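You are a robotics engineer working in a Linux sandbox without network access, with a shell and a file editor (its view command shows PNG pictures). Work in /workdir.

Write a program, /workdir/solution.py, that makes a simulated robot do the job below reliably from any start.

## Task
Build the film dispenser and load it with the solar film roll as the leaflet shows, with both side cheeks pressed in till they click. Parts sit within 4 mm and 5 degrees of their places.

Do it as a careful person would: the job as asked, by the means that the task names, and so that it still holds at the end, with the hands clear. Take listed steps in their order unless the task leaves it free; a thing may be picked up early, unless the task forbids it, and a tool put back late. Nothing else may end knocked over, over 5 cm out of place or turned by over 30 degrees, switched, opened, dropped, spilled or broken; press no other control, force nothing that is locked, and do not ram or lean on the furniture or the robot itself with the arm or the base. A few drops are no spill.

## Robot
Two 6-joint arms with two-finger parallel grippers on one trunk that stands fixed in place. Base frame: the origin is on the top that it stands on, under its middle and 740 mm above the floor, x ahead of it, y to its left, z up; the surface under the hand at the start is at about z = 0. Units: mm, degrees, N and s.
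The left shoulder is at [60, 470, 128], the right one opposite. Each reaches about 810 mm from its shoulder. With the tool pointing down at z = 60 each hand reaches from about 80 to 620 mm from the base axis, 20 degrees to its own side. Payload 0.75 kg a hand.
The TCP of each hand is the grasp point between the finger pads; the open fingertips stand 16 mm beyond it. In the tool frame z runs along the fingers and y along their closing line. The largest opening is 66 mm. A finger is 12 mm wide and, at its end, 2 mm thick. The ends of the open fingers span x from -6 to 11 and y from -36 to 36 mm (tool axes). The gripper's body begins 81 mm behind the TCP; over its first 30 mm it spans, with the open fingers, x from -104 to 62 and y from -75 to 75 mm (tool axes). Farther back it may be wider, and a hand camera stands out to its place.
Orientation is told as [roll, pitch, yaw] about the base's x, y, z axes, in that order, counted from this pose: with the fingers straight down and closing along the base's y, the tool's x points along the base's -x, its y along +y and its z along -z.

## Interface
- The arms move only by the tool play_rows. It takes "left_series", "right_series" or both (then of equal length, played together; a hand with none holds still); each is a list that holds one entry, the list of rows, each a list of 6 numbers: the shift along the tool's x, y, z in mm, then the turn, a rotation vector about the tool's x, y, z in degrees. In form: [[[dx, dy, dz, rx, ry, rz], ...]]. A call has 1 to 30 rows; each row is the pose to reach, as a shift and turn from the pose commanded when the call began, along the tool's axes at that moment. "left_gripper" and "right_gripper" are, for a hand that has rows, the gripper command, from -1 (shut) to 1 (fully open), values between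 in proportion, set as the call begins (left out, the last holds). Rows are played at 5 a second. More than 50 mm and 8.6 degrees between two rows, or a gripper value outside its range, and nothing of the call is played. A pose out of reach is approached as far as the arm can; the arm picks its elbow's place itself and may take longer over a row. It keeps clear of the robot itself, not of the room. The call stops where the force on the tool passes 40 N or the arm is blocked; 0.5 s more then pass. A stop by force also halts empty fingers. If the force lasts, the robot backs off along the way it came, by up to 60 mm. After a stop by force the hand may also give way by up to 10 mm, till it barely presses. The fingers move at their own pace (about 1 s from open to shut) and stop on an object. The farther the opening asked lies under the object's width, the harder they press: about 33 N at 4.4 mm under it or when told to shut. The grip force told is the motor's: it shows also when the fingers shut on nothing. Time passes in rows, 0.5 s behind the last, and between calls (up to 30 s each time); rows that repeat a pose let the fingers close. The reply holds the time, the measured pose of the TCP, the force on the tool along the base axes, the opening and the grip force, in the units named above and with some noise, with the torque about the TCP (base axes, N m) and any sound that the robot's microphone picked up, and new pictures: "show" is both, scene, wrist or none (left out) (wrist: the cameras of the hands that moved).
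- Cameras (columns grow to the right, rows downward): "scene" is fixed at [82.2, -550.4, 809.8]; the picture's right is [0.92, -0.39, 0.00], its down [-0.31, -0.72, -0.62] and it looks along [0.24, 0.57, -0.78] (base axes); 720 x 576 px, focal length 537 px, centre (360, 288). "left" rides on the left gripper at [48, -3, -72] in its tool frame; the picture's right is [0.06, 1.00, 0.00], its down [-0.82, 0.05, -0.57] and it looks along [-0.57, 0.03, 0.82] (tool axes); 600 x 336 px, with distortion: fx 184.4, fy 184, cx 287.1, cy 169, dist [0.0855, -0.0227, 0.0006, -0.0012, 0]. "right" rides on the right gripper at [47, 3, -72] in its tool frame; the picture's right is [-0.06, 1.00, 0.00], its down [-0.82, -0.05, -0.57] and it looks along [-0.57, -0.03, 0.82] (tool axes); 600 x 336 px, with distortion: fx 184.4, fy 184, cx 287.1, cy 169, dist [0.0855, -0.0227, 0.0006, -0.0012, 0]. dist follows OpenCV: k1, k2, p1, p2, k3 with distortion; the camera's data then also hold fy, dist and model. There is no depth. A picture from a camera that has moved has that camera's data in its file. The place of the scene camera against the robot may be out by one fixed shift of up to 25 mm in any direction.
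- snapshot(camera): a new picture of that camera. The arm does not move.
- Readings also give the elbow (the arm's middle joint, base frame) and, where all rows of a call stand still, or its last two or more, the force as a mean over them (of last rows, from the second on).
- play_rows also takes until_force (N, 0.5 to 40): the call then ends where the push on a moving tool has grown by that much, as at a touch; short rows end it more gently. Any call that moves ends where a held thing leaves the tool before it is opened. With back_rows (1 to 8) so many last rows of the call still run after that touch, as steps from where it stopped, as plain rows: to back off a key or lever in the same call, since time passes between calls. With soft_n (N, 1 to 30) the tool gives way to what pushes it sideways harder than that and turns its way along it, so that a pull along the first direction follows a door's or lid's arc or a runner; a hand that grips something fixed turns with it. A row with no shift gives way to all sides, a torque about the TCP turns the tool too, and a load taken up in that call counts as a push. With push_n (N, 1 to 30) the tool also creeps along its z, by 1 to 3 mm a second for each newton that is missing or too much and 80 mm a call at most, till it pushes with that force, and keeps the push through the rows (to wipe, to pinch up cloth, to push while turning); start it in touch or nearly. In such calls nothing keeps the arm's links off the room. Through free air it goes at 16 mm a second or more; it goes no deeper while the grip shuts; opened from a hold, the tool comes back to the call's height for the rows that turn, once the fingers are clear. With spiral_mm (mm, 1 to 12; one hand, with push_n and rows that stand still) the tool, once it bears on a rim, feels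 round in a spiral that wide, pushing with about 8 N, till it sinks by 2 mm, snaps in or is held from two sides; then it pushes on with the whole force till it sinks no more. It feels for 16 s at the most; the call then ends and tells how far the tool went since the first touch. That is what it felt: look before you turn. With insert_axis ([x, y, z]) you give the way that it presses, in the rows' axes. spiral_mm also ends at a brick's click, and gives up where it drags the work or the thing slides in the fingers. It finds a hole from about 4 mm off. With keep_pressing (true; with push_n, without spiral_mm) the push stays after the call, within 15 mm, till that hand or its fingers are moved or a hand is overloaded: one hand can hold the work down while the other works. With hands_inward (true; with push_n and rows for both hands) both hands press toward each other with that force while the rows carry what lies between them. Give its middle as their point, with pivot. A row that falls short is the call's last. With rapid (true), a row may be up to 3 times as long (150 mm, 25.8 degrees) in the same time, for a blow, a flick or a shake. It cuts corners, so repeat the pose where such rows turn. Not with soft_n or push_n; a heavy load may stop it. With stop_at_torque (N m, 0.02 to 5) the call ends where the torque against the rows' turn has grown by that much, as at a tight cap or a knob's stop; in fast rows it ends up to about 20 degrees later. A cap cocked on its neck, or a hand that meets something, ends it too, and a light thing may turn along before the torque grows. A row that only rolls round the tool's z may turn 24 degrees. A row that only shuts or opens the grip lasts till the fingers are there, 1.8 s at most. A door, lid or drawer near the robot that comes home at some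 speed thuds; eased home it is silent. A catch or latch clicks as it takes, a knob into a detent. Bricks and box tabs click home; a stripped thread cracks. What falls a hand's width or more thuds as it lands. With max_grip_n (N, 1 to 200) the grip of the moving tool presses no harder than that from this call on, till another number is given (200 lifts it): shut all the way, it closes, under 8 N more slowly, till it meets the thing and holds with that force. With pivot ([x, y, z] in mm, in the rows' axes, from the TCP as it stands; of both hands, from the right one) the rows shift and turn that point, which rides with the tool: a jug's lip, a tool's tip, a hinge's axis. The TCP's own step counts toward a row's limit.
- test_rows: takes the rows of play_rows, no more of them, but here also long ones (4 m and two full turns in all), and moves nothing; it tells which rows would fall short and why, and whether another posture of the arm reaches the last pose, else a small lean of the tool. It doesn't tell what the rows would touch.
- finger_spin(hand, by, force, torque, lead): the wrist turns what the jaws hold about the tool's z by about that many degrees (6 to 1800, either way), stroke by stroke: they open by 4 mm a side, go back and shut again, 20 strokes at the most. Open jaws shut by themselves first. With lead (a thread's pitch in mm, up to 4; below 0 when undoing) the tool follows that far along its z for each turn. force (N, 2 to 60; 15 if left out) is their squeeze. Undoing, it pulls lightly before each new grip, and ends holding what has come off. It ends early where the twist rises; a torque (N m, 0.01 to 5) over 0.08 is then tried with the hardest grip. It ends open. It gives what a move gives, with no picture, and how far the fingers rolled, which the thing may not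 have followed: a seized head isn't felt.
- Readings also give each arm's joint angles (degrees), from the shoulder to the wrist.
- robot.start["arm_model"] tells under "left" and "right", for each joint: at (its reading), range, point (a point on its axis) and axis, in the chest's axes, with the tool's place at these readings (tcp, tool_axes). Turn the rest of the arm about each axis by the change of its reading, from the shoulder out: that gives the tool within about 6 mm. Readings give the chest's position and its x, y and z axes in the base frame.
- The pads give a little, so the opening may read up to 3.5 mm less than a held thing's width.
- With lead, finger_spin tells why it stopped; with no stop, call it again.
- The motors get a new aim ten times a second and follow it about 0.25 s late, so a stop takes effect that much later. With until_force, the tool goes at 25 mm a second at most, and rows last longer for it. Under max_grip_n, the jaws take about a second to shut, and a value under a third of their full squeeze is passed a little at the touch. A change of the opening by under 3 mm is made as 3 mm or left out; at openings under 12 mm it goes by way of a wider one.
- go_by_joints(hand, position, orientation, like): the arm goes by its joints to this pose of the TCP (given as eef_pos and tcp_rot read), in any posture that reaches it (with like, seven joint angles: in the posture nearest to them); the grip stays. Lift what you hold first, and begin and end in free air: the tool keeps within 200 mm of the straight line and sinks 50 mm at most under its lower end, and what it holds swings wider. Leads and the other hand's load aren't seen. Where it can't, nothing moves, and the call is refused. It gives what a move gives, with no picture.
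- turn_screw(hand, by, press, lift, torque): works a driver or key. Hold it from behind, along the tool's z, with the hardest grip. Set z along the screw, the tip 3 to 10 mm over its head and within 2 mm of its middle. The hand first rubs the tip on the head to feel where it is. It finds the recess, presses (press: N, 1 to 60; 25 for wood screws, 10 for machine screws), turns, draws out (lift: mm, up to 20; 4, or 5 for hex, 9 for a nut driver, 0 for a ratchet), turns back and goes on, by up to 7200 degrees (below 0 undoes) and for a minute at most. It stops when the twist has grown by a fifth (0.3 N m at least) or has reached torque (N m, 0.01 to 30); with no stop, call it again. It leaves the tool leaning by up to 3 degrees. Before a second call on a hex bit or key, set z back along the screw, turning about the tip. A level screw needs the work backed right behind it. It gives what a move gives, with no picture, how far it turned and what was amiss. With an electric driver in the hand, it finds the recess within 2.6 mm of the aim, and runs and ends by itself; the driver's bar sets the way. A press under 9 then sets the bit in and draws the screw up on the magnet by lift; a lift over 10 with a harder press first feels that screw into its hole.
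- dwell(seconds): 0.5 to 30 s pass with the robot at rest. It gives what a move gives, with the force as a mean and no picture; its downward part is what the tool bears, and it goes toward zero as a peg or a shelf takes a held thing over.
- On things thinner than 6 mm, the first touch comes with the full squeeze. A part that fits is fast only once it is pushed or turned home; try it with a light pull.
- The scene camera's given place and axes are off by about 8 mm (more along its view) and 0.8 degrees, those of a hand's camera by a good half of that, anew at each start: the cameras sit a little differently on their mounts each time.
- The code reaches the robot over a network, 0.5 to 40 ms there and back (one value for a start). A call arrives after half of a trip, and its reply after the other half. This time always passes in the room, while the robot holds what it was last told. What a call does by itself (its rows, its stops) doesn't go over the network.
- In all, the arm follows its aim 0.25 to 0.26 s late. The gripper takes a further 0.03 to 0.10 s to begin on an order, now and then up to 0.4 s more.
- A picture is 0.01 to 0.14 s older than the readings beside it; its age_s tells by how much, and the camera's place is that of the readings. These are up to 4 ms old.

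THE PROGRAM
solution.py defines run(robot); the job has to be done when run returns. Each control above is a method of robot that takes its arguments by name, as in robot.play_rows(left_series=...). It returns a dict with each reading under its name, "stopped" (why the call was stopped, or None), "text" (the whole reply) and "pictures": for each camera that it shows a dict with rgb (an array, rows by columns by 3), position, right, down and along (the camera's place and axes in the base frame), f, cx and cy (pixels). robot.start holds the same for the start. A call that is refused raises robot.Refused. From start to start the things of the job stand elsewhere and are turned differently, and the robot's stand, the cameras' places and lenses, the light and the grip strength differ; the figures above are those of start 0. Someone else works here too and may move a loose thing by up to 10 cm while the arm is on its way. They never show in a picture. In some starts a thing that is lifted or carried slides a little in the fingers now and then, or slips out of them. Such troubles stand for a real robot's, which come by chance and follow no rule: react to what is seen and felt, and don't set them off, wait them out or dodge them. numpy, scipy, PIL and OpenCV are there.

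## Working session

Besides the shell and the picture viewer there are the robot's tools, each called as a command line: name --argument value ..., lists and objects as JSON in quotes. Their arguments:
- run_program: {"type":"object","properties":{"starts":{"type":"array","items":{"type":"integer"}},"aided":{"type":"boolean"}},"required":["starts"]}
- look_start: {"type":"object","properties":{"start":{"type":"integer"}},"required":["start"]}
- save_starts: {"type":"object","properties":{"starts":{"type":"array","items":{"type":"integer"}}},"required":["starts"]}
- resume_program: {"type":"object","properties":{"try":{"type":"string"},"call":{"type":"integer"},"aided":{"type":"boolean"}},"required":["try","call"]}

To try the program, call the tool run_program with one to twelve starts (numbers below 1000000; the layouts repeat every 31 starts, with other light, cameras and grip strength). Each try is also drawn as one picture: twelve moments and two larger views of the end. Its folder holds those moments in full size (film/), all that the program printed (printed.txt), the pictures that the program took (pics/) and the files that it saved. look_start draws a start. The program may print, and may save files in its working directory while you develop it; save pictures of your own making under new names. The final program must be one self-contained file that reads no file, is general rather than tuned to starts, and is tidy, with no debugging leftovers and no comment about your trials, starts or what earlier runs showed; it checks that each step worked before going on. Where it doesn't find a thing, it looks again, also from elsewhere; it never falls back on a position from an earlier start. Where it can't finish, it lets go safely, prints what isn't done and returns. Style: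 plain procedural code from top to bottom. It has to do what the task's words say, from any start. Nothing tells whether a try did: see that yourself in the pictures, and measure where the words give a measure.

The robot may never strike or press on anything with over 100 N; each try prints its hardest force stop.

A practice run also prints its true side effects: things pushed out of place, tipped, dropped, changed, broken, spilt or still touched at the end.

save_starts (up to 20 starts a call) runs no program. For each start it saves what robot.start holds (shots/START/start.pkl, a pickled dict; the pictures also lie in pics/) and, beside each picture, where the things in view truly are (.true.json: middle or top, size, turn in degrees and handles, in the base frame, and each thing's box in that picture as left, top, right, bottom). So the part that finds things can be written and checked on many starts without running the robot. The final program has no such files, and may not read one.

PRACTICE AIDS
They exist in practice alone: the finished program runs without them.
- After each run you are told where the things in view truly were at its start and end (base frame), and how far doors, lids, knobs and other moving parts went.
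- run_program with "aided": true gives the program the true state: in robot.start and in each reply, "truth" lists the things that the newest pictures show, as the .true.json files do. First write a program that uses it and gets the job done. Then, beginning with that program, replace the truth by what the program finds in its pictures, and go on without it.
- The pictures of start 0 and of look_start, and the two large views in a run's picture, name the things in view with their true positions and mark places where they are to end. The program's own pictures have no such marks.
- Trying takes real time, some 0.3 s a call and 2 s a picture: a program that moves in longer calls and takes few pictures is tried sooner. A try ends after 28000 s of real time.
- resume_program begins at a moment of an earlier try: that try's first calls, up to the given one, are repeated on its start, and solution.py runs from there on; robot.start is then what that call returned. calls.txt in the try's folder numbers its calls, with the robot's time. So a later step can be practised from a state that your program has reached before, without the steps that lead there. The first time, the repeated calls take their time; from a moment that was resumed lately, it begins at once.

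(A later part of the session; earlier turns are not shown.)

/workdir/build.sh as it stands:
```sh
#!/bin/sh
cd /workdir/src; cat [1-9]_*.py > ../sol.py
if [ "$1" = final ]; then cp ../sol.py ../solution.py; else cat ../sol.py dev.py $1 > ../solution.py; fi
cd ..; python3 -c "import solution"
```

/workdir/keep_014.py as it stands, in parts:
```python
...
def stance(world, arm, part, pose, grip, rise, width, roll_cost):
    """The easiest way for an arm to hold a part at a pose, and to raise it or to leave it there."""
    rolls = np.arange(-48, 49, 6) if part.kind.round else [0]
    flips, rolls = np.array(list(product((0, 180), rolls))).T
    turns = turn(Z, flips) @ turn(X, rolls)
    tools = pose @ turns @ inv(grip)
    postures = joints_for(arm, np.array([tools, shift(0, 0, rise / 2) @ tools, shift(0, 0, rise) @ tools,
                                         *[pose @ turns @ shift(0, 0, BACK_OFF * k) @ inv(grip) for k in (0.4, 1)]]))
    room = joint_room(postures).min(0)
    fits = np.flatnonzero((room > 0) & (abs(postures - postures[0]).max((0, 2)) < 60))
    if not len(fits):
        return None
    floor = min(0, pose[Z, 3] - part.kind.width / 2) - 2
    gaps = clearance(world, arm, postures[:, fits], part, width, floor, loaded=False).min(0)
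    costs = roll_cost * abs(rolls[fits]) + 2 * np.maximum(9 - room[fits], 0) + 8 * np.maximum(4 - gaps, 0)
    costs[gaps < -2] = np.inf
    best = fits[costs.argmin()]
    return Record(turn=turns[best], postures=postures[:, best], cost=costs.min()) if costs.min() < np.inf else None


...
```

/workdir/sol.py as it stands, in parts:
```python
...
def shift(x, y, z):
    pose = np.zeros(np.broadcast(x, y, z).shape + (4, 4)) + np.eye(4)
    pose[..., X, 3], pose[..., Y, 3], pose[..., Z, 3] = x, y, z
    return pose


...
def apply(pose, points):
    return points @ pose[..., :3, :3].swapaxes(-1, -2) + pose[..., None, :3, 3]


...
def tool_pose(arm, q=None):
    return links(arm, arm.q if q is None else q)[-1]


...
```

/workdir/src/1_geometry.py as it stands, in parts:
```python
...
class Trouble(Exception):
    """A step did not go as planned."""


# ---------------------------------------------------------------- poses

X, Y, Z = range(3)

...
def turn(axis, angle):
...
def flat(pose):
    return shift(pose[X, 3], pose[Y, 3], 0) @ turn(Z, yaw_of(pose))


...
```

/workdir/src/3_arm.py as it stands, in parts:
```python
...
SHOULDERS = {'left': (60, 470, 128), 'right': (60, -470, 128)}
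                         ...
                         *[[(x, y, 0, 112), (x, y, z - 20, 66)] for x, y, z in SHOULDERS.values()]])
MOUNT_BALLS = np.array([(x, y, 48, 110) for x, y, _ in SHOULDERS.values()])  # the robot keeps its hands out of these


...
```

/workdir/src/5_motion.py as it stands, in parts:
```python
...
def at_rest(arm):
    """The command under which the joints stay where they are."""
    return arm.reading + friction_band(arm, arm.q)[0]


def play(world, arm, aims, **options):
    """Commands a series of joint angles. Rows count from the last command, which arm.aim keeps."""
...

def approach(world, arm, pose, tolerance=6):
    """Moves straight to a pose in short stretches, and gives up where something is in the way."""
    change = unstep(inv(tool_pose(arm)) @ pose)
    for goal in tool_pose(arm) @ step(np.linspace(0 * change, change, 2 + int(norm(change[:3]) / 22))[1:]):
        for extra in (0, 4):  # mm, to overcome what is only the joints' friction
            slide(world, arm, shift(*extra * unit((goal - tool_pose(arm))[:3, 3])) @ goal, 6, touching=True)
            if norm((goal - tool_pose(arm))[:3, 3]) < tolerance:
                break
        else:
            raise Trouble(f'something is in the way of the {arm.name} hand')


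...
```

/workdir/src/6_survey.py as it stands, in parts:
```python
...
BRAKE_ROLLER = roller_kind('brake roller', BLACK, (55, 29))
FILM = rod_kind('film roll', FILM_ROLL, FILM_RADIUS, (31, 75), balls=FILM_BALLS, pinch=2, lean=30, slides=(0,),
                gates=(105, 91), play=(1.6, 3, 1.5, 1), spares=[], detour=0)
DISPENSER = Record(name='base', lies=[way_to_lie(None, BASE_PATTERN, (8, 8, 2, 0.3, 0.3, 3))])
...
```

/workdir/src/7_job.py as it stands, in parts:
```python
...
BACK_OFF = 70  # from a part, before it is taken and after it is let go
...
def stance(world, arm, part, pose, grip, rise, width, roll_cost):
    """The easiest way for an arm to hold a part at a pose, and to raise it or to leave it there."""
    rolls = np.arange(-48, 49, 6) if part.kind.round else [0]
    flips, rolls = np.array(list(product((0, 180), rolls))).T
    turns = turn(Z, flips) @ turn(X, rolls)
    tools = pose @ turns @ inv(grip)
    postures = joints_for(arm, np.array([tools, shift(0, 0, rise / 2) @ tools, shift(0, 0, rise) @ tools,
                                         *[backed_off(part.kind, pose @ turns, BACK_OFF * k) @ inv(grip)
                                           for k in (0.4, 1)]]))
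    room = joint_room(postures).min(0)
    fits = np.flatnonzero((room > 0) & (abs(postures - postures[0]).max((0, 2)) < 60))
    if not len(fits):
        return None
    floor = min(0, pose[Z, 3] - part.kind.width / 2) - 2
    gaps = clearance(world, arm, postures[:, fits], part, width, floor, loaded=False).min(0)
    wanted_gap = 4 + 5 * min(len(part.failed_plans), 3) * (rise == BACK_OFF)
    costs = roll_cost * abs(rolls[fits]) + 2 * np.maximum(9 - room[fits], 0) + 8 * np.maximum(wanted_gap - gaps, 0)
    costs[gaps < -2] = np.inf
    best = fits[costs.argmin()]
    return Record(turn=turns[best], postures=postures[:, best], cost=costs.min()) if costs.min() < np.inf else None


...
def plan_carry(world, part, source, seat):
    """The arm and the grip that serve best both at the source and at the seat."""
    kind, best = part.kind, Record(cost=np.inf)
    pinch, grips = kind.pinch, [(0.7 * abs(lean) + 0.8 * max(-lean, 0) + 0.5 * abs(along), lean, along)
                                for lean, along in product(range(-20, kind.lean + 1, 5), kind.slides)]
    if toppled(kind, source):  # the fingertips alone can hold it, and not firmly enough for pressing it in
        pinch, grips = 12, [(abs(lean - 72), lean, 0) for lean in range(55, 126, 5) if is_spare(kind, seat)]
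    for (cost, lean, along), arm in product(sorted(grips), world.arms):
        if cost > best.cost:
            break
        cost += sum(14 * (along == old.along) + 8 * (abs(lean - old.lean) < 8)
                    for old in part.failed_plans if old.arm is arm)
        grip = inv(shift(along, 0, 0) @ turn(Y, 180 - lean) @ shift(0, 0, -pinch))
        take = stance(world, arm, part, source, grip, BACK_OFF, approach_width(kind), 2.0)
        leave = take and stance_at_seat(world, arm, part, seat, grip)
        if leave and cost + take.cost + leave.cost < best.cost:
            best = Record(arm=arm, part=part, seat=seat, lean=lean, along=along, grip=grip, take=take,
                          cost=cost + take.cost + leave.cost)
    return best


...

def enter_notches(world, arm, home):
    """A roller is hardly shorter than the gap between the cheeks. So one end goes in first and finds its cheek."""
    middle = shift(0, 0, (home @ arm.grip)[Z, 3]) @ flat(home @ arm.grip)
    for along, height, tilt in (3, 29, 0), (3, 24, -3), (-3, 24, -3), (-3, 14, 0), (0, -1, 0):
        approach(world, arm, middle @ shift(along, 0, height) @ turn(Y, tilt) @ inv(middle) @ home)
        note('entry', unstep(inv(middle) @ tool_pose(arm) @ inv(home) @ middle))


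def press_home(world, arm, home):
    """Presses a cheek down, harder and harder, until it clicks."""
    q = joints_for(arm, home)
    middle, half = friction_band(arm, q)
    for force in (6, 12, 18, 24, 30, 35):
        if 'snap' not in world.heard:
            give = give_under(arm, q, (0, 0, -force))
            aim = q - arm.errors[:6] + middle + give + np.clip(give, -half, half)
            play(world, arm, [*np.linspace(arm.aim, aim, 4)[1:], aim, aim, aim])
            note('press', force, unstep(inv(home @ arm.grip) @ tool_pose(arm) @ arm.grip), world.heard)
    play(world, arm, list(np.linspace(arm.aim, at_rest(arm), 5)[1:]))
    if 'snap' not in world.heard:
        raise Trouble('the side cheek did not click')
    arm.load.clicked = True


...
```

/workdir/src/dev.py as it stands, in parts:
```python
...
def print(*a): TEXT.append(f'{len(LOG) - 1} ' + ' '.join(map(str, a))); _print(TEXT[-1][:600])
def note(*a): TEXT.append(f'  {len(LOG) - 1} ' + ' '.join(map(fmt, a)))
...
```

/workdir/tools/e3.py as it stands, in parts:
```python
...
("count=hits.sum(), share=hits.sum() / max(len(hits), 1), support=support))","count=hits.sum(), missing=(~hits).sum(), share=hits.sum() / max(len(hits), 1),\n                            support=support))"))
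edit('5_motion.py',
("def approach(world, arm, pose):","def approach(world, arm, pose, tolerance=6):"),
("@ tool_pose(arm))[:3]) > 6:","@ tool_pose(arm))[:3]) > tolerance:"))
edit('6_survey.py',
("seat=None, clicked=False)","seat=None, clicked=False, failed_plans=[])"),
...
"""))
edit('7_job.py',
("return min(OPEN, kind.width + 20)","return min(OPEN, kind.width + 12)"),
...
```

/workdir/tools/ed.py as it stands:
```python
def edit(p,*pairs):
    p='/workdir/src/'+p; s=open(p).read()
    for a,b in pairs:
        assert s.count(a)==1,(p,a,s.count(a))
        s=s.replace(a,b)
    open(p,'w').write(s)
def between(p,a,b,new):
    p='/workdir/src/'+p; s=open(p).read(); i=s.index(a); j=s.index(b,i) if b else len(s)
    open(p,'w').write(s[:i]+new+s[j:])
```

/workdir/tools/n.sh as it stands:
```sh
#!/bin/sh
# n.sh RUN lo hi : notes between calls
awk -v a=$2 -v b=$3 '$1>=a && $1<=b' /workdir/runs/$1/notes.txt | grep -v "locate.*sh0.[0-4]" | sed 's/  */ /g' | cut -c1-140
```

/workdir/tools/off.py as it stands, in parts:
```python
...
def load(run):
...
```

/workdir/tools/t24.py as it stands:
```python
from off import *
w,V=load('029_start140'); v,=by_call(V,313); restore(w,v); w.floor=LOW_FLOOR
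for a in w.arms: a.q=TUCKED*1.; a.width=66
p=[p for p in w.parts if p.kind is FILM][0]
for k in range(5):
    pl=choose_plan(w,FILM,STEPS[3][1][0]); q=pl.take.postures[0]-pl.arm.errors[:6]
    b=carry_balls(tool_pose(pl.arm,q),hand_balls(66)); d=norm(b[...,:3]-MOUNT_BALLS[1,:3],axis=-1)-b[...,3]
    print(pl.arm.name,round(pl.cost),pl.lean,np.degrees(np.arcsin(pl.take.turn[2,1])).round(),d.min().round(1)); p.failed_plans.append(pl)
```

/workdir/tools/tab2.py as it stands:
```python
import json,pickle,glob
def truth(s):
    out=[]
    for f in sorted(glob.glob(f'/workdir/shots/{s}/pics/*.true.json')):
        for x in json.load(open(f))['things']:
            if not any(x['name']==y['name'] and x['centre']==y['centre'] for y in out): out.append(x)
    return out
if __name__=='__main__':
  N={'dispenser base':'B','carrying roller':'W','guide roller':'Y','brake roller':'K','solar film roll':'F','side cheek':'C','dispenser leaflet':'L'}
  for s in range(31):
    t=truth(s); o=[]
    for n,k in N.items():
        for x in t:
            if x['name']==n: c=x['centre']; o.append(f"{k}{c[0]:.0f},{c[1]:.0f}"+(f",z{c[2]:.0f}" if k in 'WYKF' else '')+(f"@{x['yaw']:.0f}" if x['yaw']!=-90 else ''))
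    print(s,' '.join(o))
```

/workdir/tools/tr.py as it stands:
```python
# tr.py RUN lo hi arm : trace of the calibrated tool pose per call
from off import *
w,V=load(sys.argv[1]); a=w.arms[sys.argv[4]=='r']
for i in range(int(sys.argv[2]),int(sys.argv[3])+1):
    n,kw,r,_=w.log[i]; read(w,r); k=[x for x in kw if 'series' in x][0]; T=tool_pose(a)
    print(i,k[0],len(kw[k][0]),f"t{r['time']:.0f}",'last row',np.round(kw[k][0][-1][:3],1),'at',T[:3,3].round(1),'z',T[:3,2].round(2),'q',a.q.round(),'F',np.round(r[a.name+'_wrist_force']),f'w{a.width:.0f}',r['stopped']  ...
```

```bash
cd /workdir/tools; cat > t26.py <<'EOF'
from off import *
B,F,S,G=pickle.load(open('/tmp/guard.pkl','rb')); a=Record(name='right')
sh=np.array([60,-470,0.])
TB,TF,TS,TG=[shift(*-sh)@tool_pose(a,Q) for Q in(B,F,S,G)]
def gap(x,T,K,M):
    h=x[:4*K].reshape(K,4); h=np.vstack([h,h*(1,-1,1,1)]); r=x[4*K:].reshape(M,4); r=np.vstack([r,r*(1,-1,1,1)])
    return (norm(apply(T,h[:,:3])[:,:,None]-r[:,:3],axis=-1)-h[:,3,None]-r[:,3]).min((1,2))
def res(x,K,M,x0): return np.r_[gap(x,TB,K,M),np.minimum(gap(x,TF,K,M),0),2*gap(x,TS,K,M),2*np.minimum(gap(x,TG,K,M),0),.02*(x-x0)]
rng=np.random.default_rng(0); out=[]
for k in range(14):
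    H=np.array([(0,38,0,15),(0,40,-50,25),(0,45,-100,35),(-70,5,-120,40),(40,5,-90,30)],float); R=np.array([(20,30,30,80),(-40,10,40,80),(0,5,128,60)],float)
    x0=np.r_[H.ravel(),R.ravel()]; x=x0+rng.normal(0,12,len(x0))*(k>0)
    r=least_squares(res,x,args=(5,3,x0),loss='soft_l1',f_scale=3,max_nfev=60); out.append((r.cost,r.x))
out.sort(key=lambda o:o[0])
for c,x in out[:3]: print(c,'\n',x.reshape(-1,4).round(),np.percentile(gap(x,TB,5,3),[0,10,50,90,100]),gap(x,TS,5,3),gap(x,TG,5,3))
EOF
./py t26.py
```

```text
3674.064085622639 
 [[   0.   34.  -15.   20.]
 [  28.   59.  -43.   -1.]
 [  -9.   37.  -92.   43.]
 [ -71.   10.  -94.   20.]
 [  53.    2. -103.   16.]
 [  51.   31.   53.   62.]
 [ -18.   30.   48.   83.]
 [   8.    0.  119.   42.]] [-19.    -7.3   -0.02   7.64  36.63] [-0.79 -2.84  0.15 -1.37 -0.05 -0.13  2.95  1.23  2.29  1.46] [-0.04  1.85  2.86]
3765.863222631167 
 [[  -0.   34.  -15.   28.]
 [  28.   60.  -36.    5.]
 [  24.   81.  -72.   -1.]
 [-111.   48.  -74.  -12.]
 [  -8.   22.  -99.   64.]
 [  50.   31.   51.   56.]
 [ -20.   35.   53.   69.]
 [   5.    0.  117.   38.]] [-18.91  -6.52   0.14   8.23  39.36] [-0.89 -2.9   0.12 -1.33  0.12  0.03  2.86  1.22  2.18  1.38] [-0.52 -0.38  0.65]
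3842.0628941758523 
 [[  -0.   34.  -15.   17.]
 [  29.   60.  -36.   -7.]
 [  -9.   27.  -97.   50.]
 [ -57.   12. -114.   -2.]
 [  53.    5.  -95.    9.]
 [  50.   30.   51.   67.]
 [ -19.  -35.   53.   79.]
 [   5.    0.  116.   49.]] [-19.06  -6.98   0.08   7.93  41.07] [-0.83 -2.87  0.16 -1.33  0.06 -0.02  3.01  1.33  2.35  1.53] [-0.32 -0.4   0.64]
```

```bash
cd /workdir/tools; cat > e_.py <<'EOF'
from ed import *
edit('7_job.py',('''    wanted_gap = 4 + 5 * min(len(part.failed_plans), 3) * (rise == BACK_OFF)
''',''),('np.maximum(wanted_gap - gaps, 0)','np.maximum(4 - gaps, 0)'))
EOF
python3 e_.py; cd ..; ./build.sh; cd tools; ./py plan.py > /tmp/plan_old.txt &
sleep 5; cat > e_.py <<'EOF'
from ed import *
edit('7_job.py',('''    pinch, grips = kind.pinch, [(0.7 * abs(lean) + 0.8 * max(-lean, 0) + 0.5 * abs(along), lean, along)
                                for lean, along in product(range(-20, kind.lean + 1, 5), kind.slides)]
''','''    pinch, grips = kind.pinch, [(0.7 * abs(lean) + 0.8 * max(-lean, 0) + cost, side * along, lean)
                                for lean in range(-20, kind.lean + 1, 5) for along, cost in kind.slides.items()
                                for side in {1, np.sign(-along) or 1}]
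''') if 0 else ('0.5 * abs(along), lean, along)','abs(along) * kind.width / 44, lean, along)'))
edit('6_survey.py',('pinch=2, lean=30, slides=(0,),\n                gates','pinch=2, lean=30,\n                slides=(0, -14, 14), gates'))
edit('3_arm.py',('''MOUNT_BALLS = np.array([(x, y, 48, 110) for x, y, _ in SHOULDERS.values()])  # the robot keeps its hands out of these
''','''MOUNT_BALLS = np.vstack([[(x, y, 48, 110), (x + 50, y - 31, 52, 61), (x + 50, y + 31, 52, 61)]
                         for x, y, _ in SHOULDERS.values()])  # the robot keeps its hands out of these
'''))
EOF
python3 e_.py; cd ..; ./build.sh; cd tools; ./py plan.py > /tmp/plan_new.txt; wait; diff <(sed 's/ [0-9]*s$//' /tmp/plan_old.txt) <(sed 's/ [0-9]*s$//' /tmp/plan_new.txt) | grep '^[<>]'; ./py t24.py
```

```text
< 16 r10 r0 l18 l14 l14 r33(30,0,6,6) l18
> 16 r10 r0 l18 l14 l14 r50(30,-14,6,6) l18
right 31 20 0.0 720.5
right 49 -5 -12.0 697.2
right 52 30 0.0 724.0
right 61 10 24.0 679.0
right 67 20 0.0 720.5
```

```bash
cd /workdir/tools; sed -i 's/d=norm(b\[...,:3\]-MOUNT_BALLS\[1,:3\],axis=-1)-b\[...,3\]/h=np.array([[0,34,-15,20],[-9,37,-92,43],[0,-34,-15,20],[-9,-37,-92,43.]]); b=carry_balls(tool_pose(pl.arm,q),h); d=norm(b[:,:3]-(111,-439,53),axis=-1)-b[:,3]-62/; s/pl.lean,/pl.lean,pl.along,/' t24.py; ./py t24.py; cat /tmp/plan_new.txt | cut -c1-150; grep -n "slides" ../src/6_survey.py ../src/7_job.py
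```

```text
right 31 20 -14 0.0 4.7
right 49 -5 14 -12.0 4.1
right 52 30 -14 0.0 7.6
right 61 10 0 24.0 2.3
right 67 20 -14 0.0 4.7
0 r0 r0 l16 l8 l0 r0(0,0,0,0) l15 3s
1 r18 r0 r18 l18 l14 r0(0,0,0,0) l21 2s
2 r14 r0 l20 l8 l41(0,0,0,0)> r-994 r0(0,0,0,0) l24 7s
3 r18 r0 l0 l0 l0 r0(0,0,0,0) l0 1s
4 r15 r0 l34(30,0,0,0) l27(20,0,0,0) l20 r0(0,0,0,0) l29(35,0,0,0) 8s
5 r10 r0 r18 l21 l22 r0(0,0,0,0) l28(40,0,0,0) 6s
6 r24 r0 r14 l25(30,0,0,0) l21 r4(5,0,0,0) l28(40,0,0,0) 6s
7 r0 r0 l33(5,0,0,0) l25(0,0,0,0) l19 r0(0,0,0,0) l37(45,0,0,0) 11s
8 r24 r0 r4 l4 l0 r4(5,0,0,0) l10 2s
9 r0 r0 r21 l17 r-1000 r0(0,0,0,0) l62(5,0,0,0) 10s
10 r0 r0 l29(0,0,0,0) l21 l16 r0(0,0,0,0) l43(45,0,0,0) 5s
11 r0 r0 r18 l9 l4 r0(0,0,0,0) l23 2s
12 r7 r0 l12 l0 l0 r0(0,0,0,0) l8 1s
13 r0 r0 l14 l10 l14 r0(0,0,0,0) l14 2s
14 r14 r0 l4 l0 l7 r0(0,0,0,0) l4 1s
15 r0 r0 r14 l31(0,0,0,0) r54(45,0,0,0) r0(0,0,0,0) r69(40,-40,-6,-6) 17s
16 r10 r0 l18 l14 l14 r50(30,-14,6,6) l18 3s
17 r7 r0 l15 l4 l0 r0(0,0,0,0) l8 1s
18 r17 r0 l12 l4 l0 r0(0,0,0,0) l8 1s
19 r0 r0 l16 l4 l36(0,0,0,0)> r-994 r0(0,0,0,0) l8 5s
20 r4 r0 l38(30,0,0,0) l35(30,0,0,0) r0 r0(0,0,0,0) l28(40,0,0,0) 7s
21 r2 r0 l16 l4 l36(0,0,0,0)> r-994 r0(0,0,0,0) l8 3s
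22 r0 r0 r14 l29(0,0,0,0) l21 r0(0,0,0,0) r69(40,-40,-6,-6) 14s
23 l28(40,0,0,0) r0 l0 l0 l0 l27(30,0,0,0) l0 4s
24 r10 r0 l50(30,0,0,0) l37(35,0,0,0) l47(45,0,0,0) r12(0,0,-6,-6) r14 10s
25 r21 r0 l7 l4 l0 r0(0,0,0,0) l10 1s
26 r14 r0 l16 l8 l37(0,0,0,0)> r-993 r0(0,0,0,0) l15 5s
27 r14 r0 l20 l8 l41(0,0,0,0)> r-994 r0(0,0,0,0) l26(0,0,0,0) 8s
28 r10 r0 l29(30,0,0,0) l21 l20 r0(0,0,0,0) l28(40,0,0,0) 4s
29 r14 r0 l18 l14 r10 r0(0,0,0,0) l18 3s
30 r36(50,0,0,0) r0 l29(30,0,0,0) l20 l63(40,-20,0,0) r18(25,0,0,0) l24 12s
../src/6_survey.py:57:                    lean=50, slides=(0, -20, 20, -40, 40), gates=gates, play=(1.6, 1.5, 0.6, 0.8),
../src/6_survey.py:62:# slides: how far off its middle it may be held; gates: the heights over its seat at which it is lined up;
../src/6_survey.py:68:                    spread_in_hand=(3, 1.5, 3, 1.5, 3, 2), balls=CHEEK_BALLS, pinch=8, lean=60, slides=(0,),
../src/6_survey.py:74:                slides=(0, -14, 14), gates=(105, 91), play=(1.6, 3, 1.5, 1), spares=[], detour=0)
../src/7_job.py:56:                                for lean, along in product(range(-20, kind.lean + 1, 5), kind.slides)]
```

```bash
cd /workdir/tools; ./py tr.py 029_start115 252 279 l | cut -c1-175; ./py tr.py 029_start115 300 308 l | cut -c1-175; ./n.sh 029_start115 343 365 | grep -v base | cut -c1-100
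```

```text
252 l 1 t621 last row [-0.  0.  0.] at [ 249.7 -165.1  162.2] z [ 0.08 -0.67 -0.74] q [-71.  38.  56. -12.  46. 108.] F [ 2. -4. -0.] w21 
253 r 1 t622 last row [ 0.  0. -0.] at [ 249.7 -165.1  162.2] z [ 0.08 -0.67 -0.74] q [-71.  38.  56. -12.  46. 108.] F [ 2. -4. -2.] w21 
254 l 4 t625 last row [-0.1 -1.8  1. ] at [ 250.2 -164.4  156.9] z [ 0.08 -0.67 -0.74] q [-71.  38.  57. -12.  44. 108.] F [ 2. -7. -1.] w21 
255 l 4 t626 last row [-0.1  0.5 -0.5] at [ 251.  -163.9  157.3] z [ 0.09 -0.66 -0.74] q [-71.  38.  56. -11.  45. 108.] F [ 2. -5. -1.] w21 
256 l 4 t628 last row [-0.5  0.5 -0.3] at [ 250.7 -164.7  159.7] z [ 0.08 -0.67 -0.74] q [-71.  38.  56. -12.  45. 108.] F [ 3. -5. -0.] w21 
257 l 4 t629 last row [-0.4 -0.6  0.4] at [ 248.4 -162.5  154.8] z [ 0.07 -0.66 -0.75] q [-71.  38.  57. -12.  45. 108.] F [-1.  4. -5.] w21 
258 l 1 t630 last row [-0. -0.  0.] at [ 248.5 -162.8  156.6] z [ 0.07 -0.66 -0.75] q [-71.  38.  57. -12.  45. 108.] F [-2.  4. -4.] w21 
259 r 1 t630 last row [ 0.  0. -0.] at [ 248.5 -162.9  156.9] z [ 0.07 -0.66 -0.75] q [-71.  38.  57. -12.  45. 108.] F [-1.  3. -3.] w21 
260 l 7 t634 last row [ -0.9 -12.   15.2] at [ 248.8 -165.3  141.5] z [ 0.07 -0.67 -0.74] q [-71.  38.  59. -13.  42. 109.] F [ 1. -3.  0.] w21 
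261 l 8 t636 last row [ -0.3 -11.8  15.9] at [ 249.2 -167.   121.3] z [ 0.07 -0.67 -0.74] q [-71.  40.  60. -14.  39. 110.] F [-0.  1. -2.] w21 
262 l 7 t638 last row [ -0.3 -11.8  15.9] at [ 250.9 -169.3  100.5] z [ 0.08 -0.67 -0.73] q [-71.  41.  62. -15.  36. 111.] F [ 3. -6. -1.] w21 
263 l 7 t640 last row [ -0.3 -11.9  15.8] at [ 250.7 -170.2   82.5] z [ 0.08 -0.67 -0.73] q [-71.  42.  63. -15.  33. 112.] F [-0.  3. -3.] w21 
264 l 1 t641 last row [0. 0. 0.] at [ 250.9 -170.2   82.6] z [ 0.08 -0.67 -0.74] q [-71.  42.  63. -15.  33. 112.] F [-1.  4. -2.] w21 
265 r 1 t642 last row [ 0.  0. -0.] at [ 250.9 -170.3   82.8] z [ 0.08 -0.67 -0.73] q [-71.  42.  63. -15.  33. 112.] F [-1.  4. -2.] w21 
266 l 4 t645 last row [-0.1  0.4 -0.1] at [ 251.  -170.8   82.6] z [ 0.08 -0.67 -0.73] q [-71.  42.  63. -15.  33. 112.] F [-1.  4. -2.] w21 
267 l 4 t646 last row [-0.2 -1.5  1.4] at [ 251.7 -170.4   77.3] z [ 0.08 -0.67 -0.74] q [-71.  43.  63. -15.  33. 112.] F [ 1. -1. -2.] w21 
268 l 4 t648 last row [-0.5  0.4 -0.4] at [ 250.3 -170.9   78. ] z [ 0.08 -0.67 -0.74] q [-71.  43.  63. -15.  33. 113.] F [-0.  1. -3.] w21 
269 l 4 t649 last row [ 0.2  0.1 -0.3] at [ 250.8 -170.8   78.1] z [ 0.08 -0.67 -0.74] q [-71.  43.  63. -15.  33. 112.] F [ 1.  1. -4.] w21 
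270 l 1 t650 last row [ 0. -0. -0.] at [ 250.8 -170.8   78.3] z [ 0.08 -0.67 -0.74] q [-71.  43.  63. -15.  33. 112.] F [ 0.  1. -2.] w21 
271 r 1 t650 last row [ 0.  0. -0.] at [ 250.8 -170.8   78.7] z [ 0.08 -0.67 -0.74] q [-71.  43.  63. -15.  33. 112.] F [ 0.  1. -3.] w21 
272 l 4 t653 last row [-2.8  1.1 -1. ] at [ 248.5 -170.8   78.3] z [ 0.08 -0.67 -0.74] q [-71.  43.  63. -15.  33. 112.] F [ 1.  1. -3.] w21 
273 l 4 t654 last row [ 0.2 -3.6  3.8] at [ 248.8 -171.1   78.4] z [ 0.04 -0.68 -0.74] q [-70.  43.  63. -19.  34. 114.] F [-1.  0. -2.] w21 
274 l 5 t656 last row [ 6.  -0.  -0.2] at [ 252.6 -172.3   79.4] z [ 0.04 -0.68 -0.73] q [-70.  43.  62. -20.  35. 115.] F [ 2. -4. -0.] w21 
275 l 6 t658 last row [-0.3 -6.6  7.4] at [ 252.4 -171.6   67.4] z [ 0.08 -0.67 -0.74] q [-71.  44.  64. -16.  32. 113.] F [ 0.  1. -1.] w21 
276 l 6 t660 last row [ -3.6 -10.1  11.1] at [ 252.4 -172.4   65.8] z [ 0.09 -0.68 -0.72] q [-71.  44.  65. -17.  30. 114.] F [-3. 14.  7.] w21 
277 l 7 t661 last row [-0.5 -3.   2.6] at [ 252.7 -172.3   65.1] z [ 0.09 -0.69 -0.72] q [-71.  43.  65. -17.  29. 115.] F [-1.  6.  9.] w21 
278 r 16 t665 last row [159.4  41.4   9.3] at [ 252.5 -171.8   64.2] z [ 0.09 -0.69 -0.72] q [-71.  43.  66. -17.  29. 115.] F [-4. 11.  6.] w21 
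279 r 15 t669 last row [  80.1 -100.    -5.5] at [ 252.5 -171.9   63.9] z [ 0.09 -0.69 -0.72] q [-71.  43.  65. -17.  29. 115.] F [-3. 11.  7.] w21 
300 l 1 t717 last row [0. 0. 0.] at [ 250.5 -172.    78. ] z [ 0.09 -0.67 -0.74] q [-71.  43.  63. -14.  33. 111.] F [ 1. -2. -1.] w21 
301 r 1 t718 last row [-0.  0. -0.] at [ 250.5 -172.1   78.1] z [ 0.09 -0.67 -0.74] q [-71.  43.  63. -14.  33. 111.] F [ 2. -2. -0.] w21 
302 l 4 t720 last row [-3.   0.7 -1.6] at [ 248.8 -171.2   76.4] z [ 0.09 -0.67 -0.74] q [-71.  43.  63. -14.  33. 111.] F [ 1. -4. -4.] w21 
303 l 4 t722 last row [ 0.2 -3.5  3.7] at [ 248.8 -170.2   74.4] z [ 0.05 -0.67 -0.74] q [-71.  43.  63. -19.  34. 114.] F [-1.  3. -2.] w21 
304 l 4 t723 last row [ 6.  -0.  -0.2] at [ 252.4 -171.6   74.9] z [ 0.05 -0.67 -0.74] q [-70.  44.  62. -19.  34. 114.] F [-1.  3. -3.] w21 
305 l 5 t725 last row [-0.3 -6.7  7.4] at [ 251.6 -172.7   68.1] z [ 0.09 -0.67 -0.74] q [-71.  44.  63. -15.  32. 113.] F [-2.  4. -2.] w21 
306 l 7 t726 last row [ -3.7 -10.1  11. ] at [ 252.6 -173.2   65. ] z [ 0.1  -0.68 -0.72] q [-71.  44.  65. -16.  29. 113.] F [-0.  7. 10.] w21 
307 l 7 t728 last row [-0.9 -3.1  2.4] at [ 252.7 -172.9   63.8] z [ 0.1  -0.69 -0.72] q [-71.  44.  65. -16.  29. 114.] F [-4. 14.  8.] w21 
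308 r 12 t731 last row [ 74.3   5.5 -72.9] at [ 252.6 -172.5   62.8] z [ 0.09 -0.69 -0.72] q [-71.  44.  65. -16.  29. 114.] F [-4. 14.  4.] w21 
 348 part -0.0 -0.0 0.0 -0.0 -0.0 -0.0 n149 b0 sh0.90 sup0.90 sd 0.9 0.1 0.3
 348 miss 1.3 0.9 0.6 0.1 -0.2 -0.3
 353 entry 1.6 -0.2 28.0 -0.2 0.1 0.2
 354 entry 2.3 -0.4 19.9 -0.4 -2.9 0.1
 355 entry -1.3 0.6 23.4 0.0 -2.9 -0.1
 356 entry -1.1 0.7 15.7 -0.0 -0.1 0.1
 357 entry -1.2 1.0 -0.6 0.2 -0.0 0.2
 357 in 1.3 -0.8 -0.6 
 362 part -0.2 -0.0 0.0 0.0 -0.0 -0.0 n175 b0 sh0.81 sup0.82 sd 0.6 0.2 0.3
 362 seated -0.9 -0.2 -0.1 -0.1 -0.0 -0.0
```

```bash
cd /workdir/tools; cat > e_.py <<'EOF'
from ed import *
edit('1_geometry.py',('''    """A step did not go as planned."""
''','''    """A step did not go as planned."""


class Blocked(Trouble):
    """A hand did not get where it was sent."""
'''))
edit('5_motion.py',('''            raise Trouble(f'something is in the way of the {arm.name} hand')
''','''            play(world, arm, list(np.linspace(arm.aim, at_rest(arm), 4)[1:]))
            raise Blocked(f'something is in the way of the {arm.name} hand')
'''),('''and gives up where something is in the way."""''','''and eases off where something is in the way."""'''))
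between('7_job.py','def enter_notches','def press_home','''def enter_notches(world, arm, home):
    """A roller is hardly shorter than the gap between the cheeks. So one end goes in first and finds its cheek."""
    def tool_for(along, aside, height, tilt):
        middle = shift(0, 0, (home @ arm.grip)[Z, 3]) @ flat(home @ arm.grip)
        return middle @ shift(along, aside, height) @ turn(Y, tilt) @ inv(middle) @ home

    for pose in tool_for(3, 0, 29, 0), tool_for(3, 0, 24, -3), tool_for(-3, 0, 24, -3), tool_for(-3, 0, 14, 0):
        approach(world, arm, pose)
    for aside in 0, 2, -2:  # a pin may catch on the mouth of its notch
        note('aside', aside)
        with suppress(Blocked):
            return approach(world, arm, tool_for(0, aside, -1, 0))
    raise Blocked('the pins do not go into their notches')


''')
edit('5_motion.py',('play(world, arm, list(np.linspace(arm.aim, at_rest(arm), 4)[1:]))','ease_off(world, arm)'),
('''def approach(''','''def ease_off(world, arm):
    play(world, arm, list(np.linspace(arm.aim, at_rest(arm), 5)[1:]))


def approach('''))
edit('7_job.py',('play(world, arm, list(np.linspace(arm.aim, at_rest(arm), 5)[1:]))','ease_off(world, arm)'))
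EOF
python3 e_.py; cd ..; ./build.sh
```

```text
(no output)
```

run_program --starts '[115,140,109,146,123,108,100,102,131,148,160,128]' --aided true

```text
start 115: the program ran to its end; ended at 1009 s after 423 calls; force stops 0; side effects: none; picture: runs/031_start115/film.png
truly, at the start (base frame, mm): dispenser base middle [256.0, -196.0, 12.0], turned -173.0 degrees; carrying roller middle [129.0, 153.0, 11.0], turned 99.0 degrees; guide roller middle [313.0, 200.0, 20.0], turned -90.0 degrees; brake roller middle [368.0, 200.0, 20.0], turned -90.0 degrees; carrying roller middle [423.0, 200.0, 20.0], turned -90.0 degrees; solar film roll middle [292.0, -586.0, 27.0], turned 179.0 degrees; side cheek middle [405.0, -375.0, 69.0], turned -90.0 degrees; side cheek middle [405.0, -445.0, 69.0], turned -90.0 degrees; dispenser leaflet middle [606.0, -159.0, 133.0], turned -86.0 degrees
truly, at the end (base frame, mm): dispenser base middle [256.0, -196.0, 12.0], turned -173.0 degrees; carrying roller middle [259.0, -220.0, 43.0], turned 7.0 degrees; guide roller middle [248.0, -139.0, 43.0], turned 7.0 degrees; brake roller middle [255.0, -199.0, 112.0], turned -173.0 degrees; carrying roller middle [255.0, -176.0, 43.0], turned 7.0 degrees; solar film roll middle [257.0, -198.0, 74.0], turned 7.0 degrees; side cheek middle [129.0, -213.0, 69.0], turned 7.0 degrees; side cheek middle [383.0, -184.0, 69.0], turned 7.0 degrees; roller wax tub middle [650.0, 430.0, 45.0], turned -72.0 degrees; core plug box middle [660.0, -640.0, 26.0], turned -99.0 degrees
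423 The dispenser is built and loaded.
423 calls 424 pictures 125 cpu 155 time 1008.6

start 140: the program ran to its end; ended at 920 s after 379 calls; force stops 0; side effects: none; picture: runs/031_start140/film.png
truly, at the start (base frame, mm): dispenser base middle [321.0, -77.0, 12.0], turned -76.0 degrees; carrying roller middle [54.0, 219.0, 11.0], turned 78.0 degrees; guide roller middle [313.0, 250.0, 20.0], turned -90.0 degrees; brake roller middle [368.0, 250.0, 20.0], turned -90.0 degrees; carrying roller middle [423.0, 250.0, 20.0], turned -90.0 degrees; solar film roll middle [163.0, -346.0, 33.0], turned -7.0 degrees; side cheek middle [405.0, -325.0, 69.0], turned -90.0 degrees; side cheek middle [405.0, -395.0, 69.0], turned -90.0 degrees; core plug box middle [660.0, -590.0, 26.0], turned -99.0 degrees; dispenser leaflet middle [593.0, -87.0, 133.0], turned -88.0 degrees
truly, at the end (base frame, mm): dispenser base middle [321.0, -77.0, 12.0], turned -76.0 degrees; carrying roller middle [302.0, -83.0, 43.0], turned 104.0 degrees; guide roller middle [266.0, -90.0, 43.0], turned 104.0 degrees; brake roller middle [324.0, -77.0, 111.0], turned 104.0 degrees; carrying roller middle [346.0, -72.0, 43.0], turned 104.0 degrees; solar film roll middle [324.0, -77.0, 74.0], turned -76.0 degrees; side cheek middle [355.0, -200.0, 69.0], turned 104.0 degrees; side cheek middle [292.0, 48.0, 69.0], turned 104.0 degrees; roller wax tub middle [650.0, 480.0, 45.0], turned -72.0 degrees; core plug box middle [660.0, -590.0, 26.0], turned -99.0 degrees
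379 The dispenser is built and loaded.
379 calls 380 pictures 109 cpu 161 time 919.7

start 109: the program ran to its end; ended at 915 s after 378 calls; force stops 0; side effects: none; picture: runs/031_start109/film.png
truly, at the start (base frame, mm): dispenser base middle [321.0, -77.0, 12.0], turned -76.0 degrees; carrying roller middle [54.0, 219.0, 11.0], turned 78.0 degrees; guide roller middle [313.0, 250.0, 20.0], turned -90.0 degrees; brake roller middle [368.0, 250.0, 20.0], turned -90.0 degrees; carrying roller middle [423.0, 250.0, 20.0], turned -90.0 degrees; solar film roll middle [163.0, -346.0, 33.0], turned -7.0 degrees; side cheek middle [405.0, -325.0, 69.0], turned -90.0 degrees; side cheek middle [405.0, -395.0, 69.0], turned -90.0 degrees; core plug box middle [660.0, -590.0, 26.0], turned -99.0 degrees; dispenser leaflet middle [593.0, -87.0, 133.0], turned -88.0 degrees
truly, at the end (base frame, mm): dispenser base middle [321.0, -77.0, 12.0], turned -76.0 degrees; carrying roller middle [302.0, -83.0, 43.0], turned 104.0 degrees; guide roller middle [265.0, -89.0, 43.0], turned 104.0 degrees; brake roller middle [323.0, -76.0, 111.0], turned 104.0 degrees; carrying roller middle [346.0, -72.0, 43.0], turned 104.0 degrees; solar film roll middle [324.0, -76.0, 74.0], turned -76.0 degrees; side cheek middle [355.0, -200.0, 69.0], turned 104.0 degrees; side cheek middle [292.0, 48.0, 69.0], turned 104.0 degrees; roller wax tub middle [650.0, 480.0, 45.0], turned -72.0 degrees; core plug box middle [660.0, -590.0, 26.0], turned -99.0 degrees
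378 The dispenser is built and loaded.
378 calls 379 pictures 111 cpu 159 time 915.4

start 146: the program ran to its end; ended at 970 s after 403 calls; force stops 0; side effects: none; picture: runs/031_start146/film.png
truly, at the start (base frame, mm): dispenser base middle [256.0, -196.0, 12.0], turned -173.0 degrees; carrying roller middle [129.0, 153.0, 11.0], turned 99.0 degrees; guide roller middle [313.0, 200.0, 20.0], turned -90.0 degrees; brake roller middle [368.0, 200.0, 20.0], turned -90.0 degrees; carrying roller middle [423.0, 200.0, 20.0], turned -90.0 degrees; solar film roll middle [292.0, -586.0, 27.0], turned 179.0 degrees; side cheek middle [405.0, -375.0, 69.0], turned -90.0 degrees; side cheek middle [405.0, -445.0, 69.0], turned -90.0 degrees; dispenser leaflet middle [606.0, -159.0, 133.0], turned -86.0 degrees
truly, at the end (base frame, mm): dispenser base middle [256.0, -196.0, 12.0], turned -173.0 degrees; carrying roller middle [260.0, -220.0, 43.0], turned 7.0 degrees; guide roller middle [248.0, -139.0, 43.0], turned 6.0 degrees; brake roller middle [255.0, -198.0, 111.0], turned -173.0 degrees; carrying roller middle [255.0, -176.0, 43.0], turned 6.0 degrees; solar film roll middle [257.0, -198.0, 74.0], turned 7.0 degrees; side cheek middle [129.0, -213.0, 69.0], turned 7.0 degrees; side cheek middle [383.0, -184.0, 69.0], turned -174.0 degrees; core plug box middle [660.0, -640.0, 26.0], turned -99.0 degrees; dispenser leaflet middle [606.0, -159.0, 133.0], turned -86.0 degrees
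403 The dispenser is built and loaded.
403 calls 404 pictures 115 cpu 154 time 970.1

start 123: the program ran to its end; ended at 1029 s after 435 calls; force stops 0; side effects: none; picture: runs/031_start123/film.png
truly, at the start (base frame, mm): dispenser base middle [443.0, -27.0, 12.0], turned 90.0 degrees; carrying roller middle [265.0, 377.0, 11.0], turned 85.0 degrees; guide roller middle [363.0, 350.0, 20.0], turned -90.0 degrees; brake roller middle [418.0, 350.0, 20.0], turned -90.0 degrees; carrying roller middle [508.0, 277.0, 11.0], turned 88.0 degrees; solar film roll middle [221.0, -280.0, 34.0], turned 18.0 degrees; side cheek middle [455.0, -225.0, 69.0], turned -90.0 degrees; side cheek middle [455.0, -295.0, 69.0], turned -90.0 degrees; dispenser leaflet middle [663.0, 21.0, 133.0], turned -86.0 degrees
truly, at the end (base frame, mm): dispenser base middle [443.0, -27.0, 12.0], turned 90.0 degrees; carrying roller middle [463.0, -27.0, 43.0], turned -90.0 degrees; guide roller middle [500.0, -27.0, 43.0], turned -91.0 degrees; brake roller middle [440.0, -27.0, 111.0], turned 90.0 degrees; carrying roller middle [418.0, -26.0, 43.0], turned -91.0 degrees; solar film roll middle [440.0, -27.0, 74.0], turned 90.0 degrees; side cheek middle [439.0, -155.0, 69.0], turned -91.0 degrees; side cheek middle [441.0, 101.0, 69.0], turned -90.0 degrees; roller wax tub middle [700.0, 580.0, 45.0], turned -72.0 degrees
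165 While fitting the carrying roller: something is in the way of the left hand.
435 The dispenser is built and loaded.
435 calls 436 pictures 120 cpu 159 time 1029.0

start 108: the program ran to its end; ended at 936 s after 399 calls; force stops 0; side effects: none; picture: runs/031_start108/film.png
truly, at the start (base frame, mm): dispenser base middle [298.0, -184.0, 12.0], turned -7.0 degrees; carrying roller middle [172.0, 144.0, 11.0], turned -78.0 degrees; guide roller middle [313.0, 200.0, 20.0], turned -90.0 degrees; brake roller middle [368.0, 200.0, 20.0], turned -90.0 degrees; carrying roller middle [491.0, 261.0, 11.0], turned -86.0 degrees; solar film roll middle [245.0, -430.0, 36.0], turned -90.0 degrees; side cheek middle [405.0, -375.0, 69.0], turned -90.0 degrees; side cheek middle [405.0, -445.0, 69.0], turned -90.0 degrees; dispenser leaflet middle [612.0, -120.0, 133.0], turned -90.0 degrees
truly, at the end (base frame, mm): dispenser base middle [298.0, -184.0, 12.0], turned -7.0 degrees; carrying roller middle [294.0, -204.0, 43.0], turned 173.0 degrees; guide roller middle [290.0, -242.0, 43.0], turned 173.0 degrees; brake roller middle [299.0, -181.0, 111.0], turned 173.0 degrees; carrying roller middle [299.0, -159.0, 43.0], turned -7.0 degrees; solar film roll middle [299.0, -182.0, 73.0], turned 173.0 degrees; side cheek middle [171.0, -166.0, 69.0], turned 173.0 degrees; side cheek middle [425.0, -197.0, 69.0], turned 173.0 degrees; core plug box middle [660.0, -640.0, 26.0], turned -99.0 degrees
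399 The dispenser is built and loaded.
399 calls 400 pictures 113 cpu 152 time 936.3

start 100: the program ran to its end; ended at 928 s after 404 calls; force stops 0; side effects: none; picture: runs/031_start100/film.png
truly, at the start (base frame, mm): dispenser base middle [297.0, -133.0, 12.0], turned 161.0 degrees; carrying roller middle [258.0, 200.0, 20.0], turned -90.0 degrees; guide roller middle [313.0, 200.0, 20.0], turned -90.0 degrees; brake roller middle [368.0, 200.0, 20.0], turned -90.0 degrees; carrying roller middle [423.0, 200.0, 20.0], turned -90.0 degrees; solar film roll middle [245.0, -430.0, 36.0], turned -90.0 degrees; side cheek middle [405.0, -375.0, 69.0], turned -90.0 degrees; side cheek middle [405.0, -445.0, 69.0], turned -90.0 degrees; dispenser leaflet middle [608.0, -128.0, 133.0], turned -94.0 degrees
truly, at the end (base frame, mm): dispenser base middle [297.0, -133.0, 12.0], turned 161.0 degrees; carrying roller middle [304.0, -114.0, 43.0], turned -19.0 degrees; guide roller middle [317.0, -80.0, 43.0], turned 161.0 degrees; brake roller middle [297.0, -137.0, 111.0], turned -19.0 degrees; carrying roller middle [287.0, -156.0, 43.0], turned 161.0 degrees; solar film roll middle [294.0, -135.0, 73.0], turned -19.0 degrees; side cheek middle [175.0, -93.0, 69.0], turned -19.0 degrees; side cheek middle [417.0, -178.0, 69.0], turned -19.0 degrees; roller wax tub middle [650.0, 430.0, 45.0], turned -72.0 degrees; core plug box middle [660.0, -640.0, 26.0], turned -99.0 degrees
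404 The dispenser is built and loaded.
404 calls 405 pictures 121 cpu 163 time 927.9

start 102: the program ran to its end; ended at 1216 s after 494 calls; force stops 0; side effects: none; picture: runs/031_start102/film.png
truly, at the start (base frame, mm): dispenser base middle [305.0, -125.0, 12.0], turned 3.0 degrees; carrying roller middle [91.0, 190.0, 11.0], turned -93.0 degrees; guide roller middle [307.0, 3.0, 11.0], turned 179.0 degrees; brake roller middle [368.0, 200.0, 20.0], turned -90.0 degrees; carrying roller middle [551.0, 275.0, 11.0], turned 91.0 degrees; solar film roll middle [245.0, -430.0, 36.0], turned -90.0 degrees; side cheek middle [405.0, -375.0, 69.0], turned -90.0 degrees; side cheek middle [405.0, -445.0, 69.0], turned -90.0 degrees; dispenser leaflet middle [608.0, -101.0, 133.0], turned -86.0 degrees
truly, at the end (base frame, mm): dispenser base middle [305.0, -125.0, 12.0], turned 3.0 degrees; carrying roller middle [307.0, -144.0, 43.0], turned -177.0 degrees; guide roller middle [308.0, -182.0, 43.0], turned 3.0 degrees; brake roller middle [303.0, -122.0, 112.0], turned -177.0 degrees; carrying roller middle [303.0, -100.0, 43.0], turned -177.0 degrees; solar film roll middle [306.0, -122.0, 74.0], turned 3.0 degrees; side cheek middle [177.0, -128.0, 69.0], turned 3.0 degrees; side cheek middle [432.0, -116.0, 69.0], turned -177.0 degrees; roller wax tub middle [650.0, 430.0, 45.0], turned -72.0 degrees; core plug box middle [660.0, -640.0, 26.0], turned -99.0 degrees
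118 While fitting the side cheek: the right hand was stopped: stopped in row 11 (right hand): the held thing left the tool; the commanded pose is now the measured one.
395 While fitting the film roll: the film roll is not where it was.
494 The dispenser is built and loaded.
494 calls 495 pictures 149 cpu 240 time 1216.0

start 131: the program ran to its end; ended at 870 s after 374 calls; force stops 0; side effects: none; picture: runs/031_start131/film.png
truly, at the start (base frame, mm): dispenser base middle [297.0, -133.0, 12.0], turned 161.0 degrees; carrying roller middle [258.0, 200.0, 20.0], turned -90.0 degrees; guide roller middle [313.0, 200.0, 20.0], turned -90.0 degrees; brake roller middle [368.0, 200.0, 20.0], turned -90.0 degrees; carrying roller middle [423.0, 200.0, 20.0], turned -90.0 degrees; solar film roll middle [245.0, -430.0, 36.0], turned -90.0 degrees; side cheek middle [405.0, -375.0, 69.0], turned -90.0 degrees; side cheek middle [405.0, -445.0, 69.0], turned -90.0 degrees; dispenser leaflet middle [609.0, -128.0, 133.0], turned -94.0 degrees
truly, at the end (base frame, mm): dispenser base middle [297.0, -133.0, 12.0], turned 161.0 degrees; carrying roller middle [288.0, -157.0, 43.0], turned 161.0 degrees; guide roller middle [316.0, -79.0, 43.0], turned 161.0 degrees; brake roller middle [295.0, -135.0, 111.0], turned -19.0 degrees; carrying roller middle [304.0, -114.0, 43.0], turned 161.0 degrees; solar film roll middle [295.0, -135.0, 73.0], turned -19.0 degrees; side cheek middle [175.0, -93.0, 69.0], turned -19.0 degrees; side cheek middle [417.0, -178.0, 69.0], turned 161.0 degrees; roller wax tub middle [650.0, 430.0, 45.0], turned -72.0 degrees; core plug box middle [660.0, -640.0, 26.0], turned -99.0 degrees
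374 The dispenser is built and loaded.
374 calls 375 pictures 113 cpu 150 time 870.3

start 148: the program ran to its end; ended at 978 s after 420 calls; force stops 0; side effects: none; picture: runs/031_start148/film.png
truly, at the start (base frame, mm): dispenser base middle [402.0, -114.0, 12.0], turned 108.0 degrees; carrying roller middle [308.0, 250.0, 20.0], turned -90.0 degrees; guide roller middle [363.0, 250.0, 20.0], turned -90.0 degrees; brake roller middle [126.0, 146.0, 11.0], turned 110.0 degrees; carrying roller middle [473.0, 250.0, 20.0], turned -90.0 degrees; solar film roll middle [115.0, -302.0, 27.0], turned -19.0 degrees; side cheek middle [455.0, -325.0, 69.0], turned -90.0 degrees; side cheek middle [455.0, -395.0, 69.0], turned -90.0 degrees; dispenser leaflet middle [661.0, -137.0, 133.0], turned -91.0 degrees
truly, at the end (base frame, mm): dispenser base middle [402.0, -114.0, 12.0], turned 108.0 degrees; carrying roller middle [378.0, -121.0, 43.0], turned -72.0 degrees; guide roller middle [457.0, -97.0, 43.0], turned 108.0 degrees; brake roller middle [399.0, -115.0, 111.0], turned 108.0 degrees; carrying roller middle [421.0, -109.0, 43.0], turned -72.0 degrees; solar film roll middle [400.0, -115.0, 74.0], turned -72.0 degrees; side cheek middle [360.0, 7.0, 69.0], turned -72.0 degrees; side cheek middle [439.0, -237.0, 69.0], turned -72.0 degrees; roller wax tub middle [700.0, 480.0, 45.0], turned -72.0 degrees
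272 While fitting the guide roller: the left hand was stopped: stopped in row 9 (left hand): the held thing left the tool; the commanded pose is now the measured one.
420 The dispenser is built and loaded.
420 calls 421 pictures 119 cpu 155 time 977.9

start 160: the program ran to its end; ended at 929 s after 400 calls; force stops 0; side effects: none; picture: runs/031_start160/film.png
truly, at the start (base frame, mm): dispenser base middle [363.0, -102.0, 12.0], turned -84.0 degrees; carrying roller middle [184.0, 156.0, 11.0], turned 93.0 degrees; guide roller middle [363.0, 250.0, 20.0], turned -90.0 degrees; brake roller middle [418.0, 250.0, 20.0], turned -90.0 degrees; carrying roller middle [547.0, 282.0, 11.0], turned 101.0 degrees; solar film roll middle [126.0, -153.0, 27.0], turned 108.0 degrees; side cheek middle [455.0, -325.0, 69.0], turned -90.0 degrees; side cheek middle [455.0, -395.0, 69.0], turned -90.0 degrees; dispenser leaflet middle [664.0, -103.0, 133.0], turned -92.0 degrees
truly, at the end (base frame, mm): dispenser base middle [363.0, -102.0, 12.0], turned -84.0 degrees; carrying roller middle [388.0, -101.0, 43.0], turned 96.0 degrees; guide roller middle [307.0, -109.0, 43.0], turned 96.0 degrees; brake roller middle [366.0, -103.0, 111.0], turned -83.0 degrees; carrying roller middle [343.0, -104.0, 43.0], turned 96.0 degrees; solar film roll middle [365.0, -101.0, 73.0], turned -84.0 degrees; side cheek middle [351.0, 25.0, 69.0], turned -84.0 degrees; side cheek middle [380.0, -229.0, 69.0], turned 97.0 degrees; roller wax tub middle [700.0, 480.0, 45.0], turned -72.0 degrees
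400 The dispenser is built and loaded.
400 calls 401 pictures 115 cpu 164 time 929.4

start 128: the program ran to its end; ended at 935 s after 403 calls; force stops 0; side effects: none; picture: runs/031_start128/film.png
truly, at the start (base frame, mm): dispenser base middle [374.0, -94.0, 12.0], turned -96.0 degrees; carrying roller middle [154.0, 234.0, 11.0], turned 99.0 degrees; guide roller middle [363.0, 250.0, 20.0], turned -90.0 degrees; brake roller middle [418.0, 250.0, 20.0], turned -90.0 degrees; carrying roller middle [473.0, 250.0, 20.0], turned -90.0 degrees; solar film roll middle [512.0, -471.0, 27.0], turned -9.0 degrees; side cheek middle [455.0, -325.0, 69.0], turned -90.0 degrees; side cheek middle [455.0, -395.0, 69.0], turned -90.0 degrees; dispenser leaflet middle [635.0, 12.0, 133.0], turned -79.0 degrees
truly, at the end (base frame, mm): dispenser base middle [374.0, -94.0, 12.0], turned -96.0 degrees; carrying roller middle [354.0, -92.0, 43.0], turned 84.0 degrees; guide roller middle [317.0, -88.0, 43.0], turned 84.0 degrees; brake roller middle [376.0, -94.0, 111.0], turned -96.0 degrees; carrying roller middle [399.0, -96.0, 43.0], turned -96.0 degrees; solar film roll middle [377.0, -92.0, 73.0], turned 84.0 degrees; side cheek middle [390.0, 33.0, 69.0], turned -96.0 degrees; side cheek middle [364.0, -222.0, 69.0], turned 84.0 degrees; roller wax tub middle [700.0, 480.0, 45.0], turned -72.0 degrees
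403 The dispenser is built and loaded.
403 calls 404 pictures 117 cpu 171 time 935.4
```

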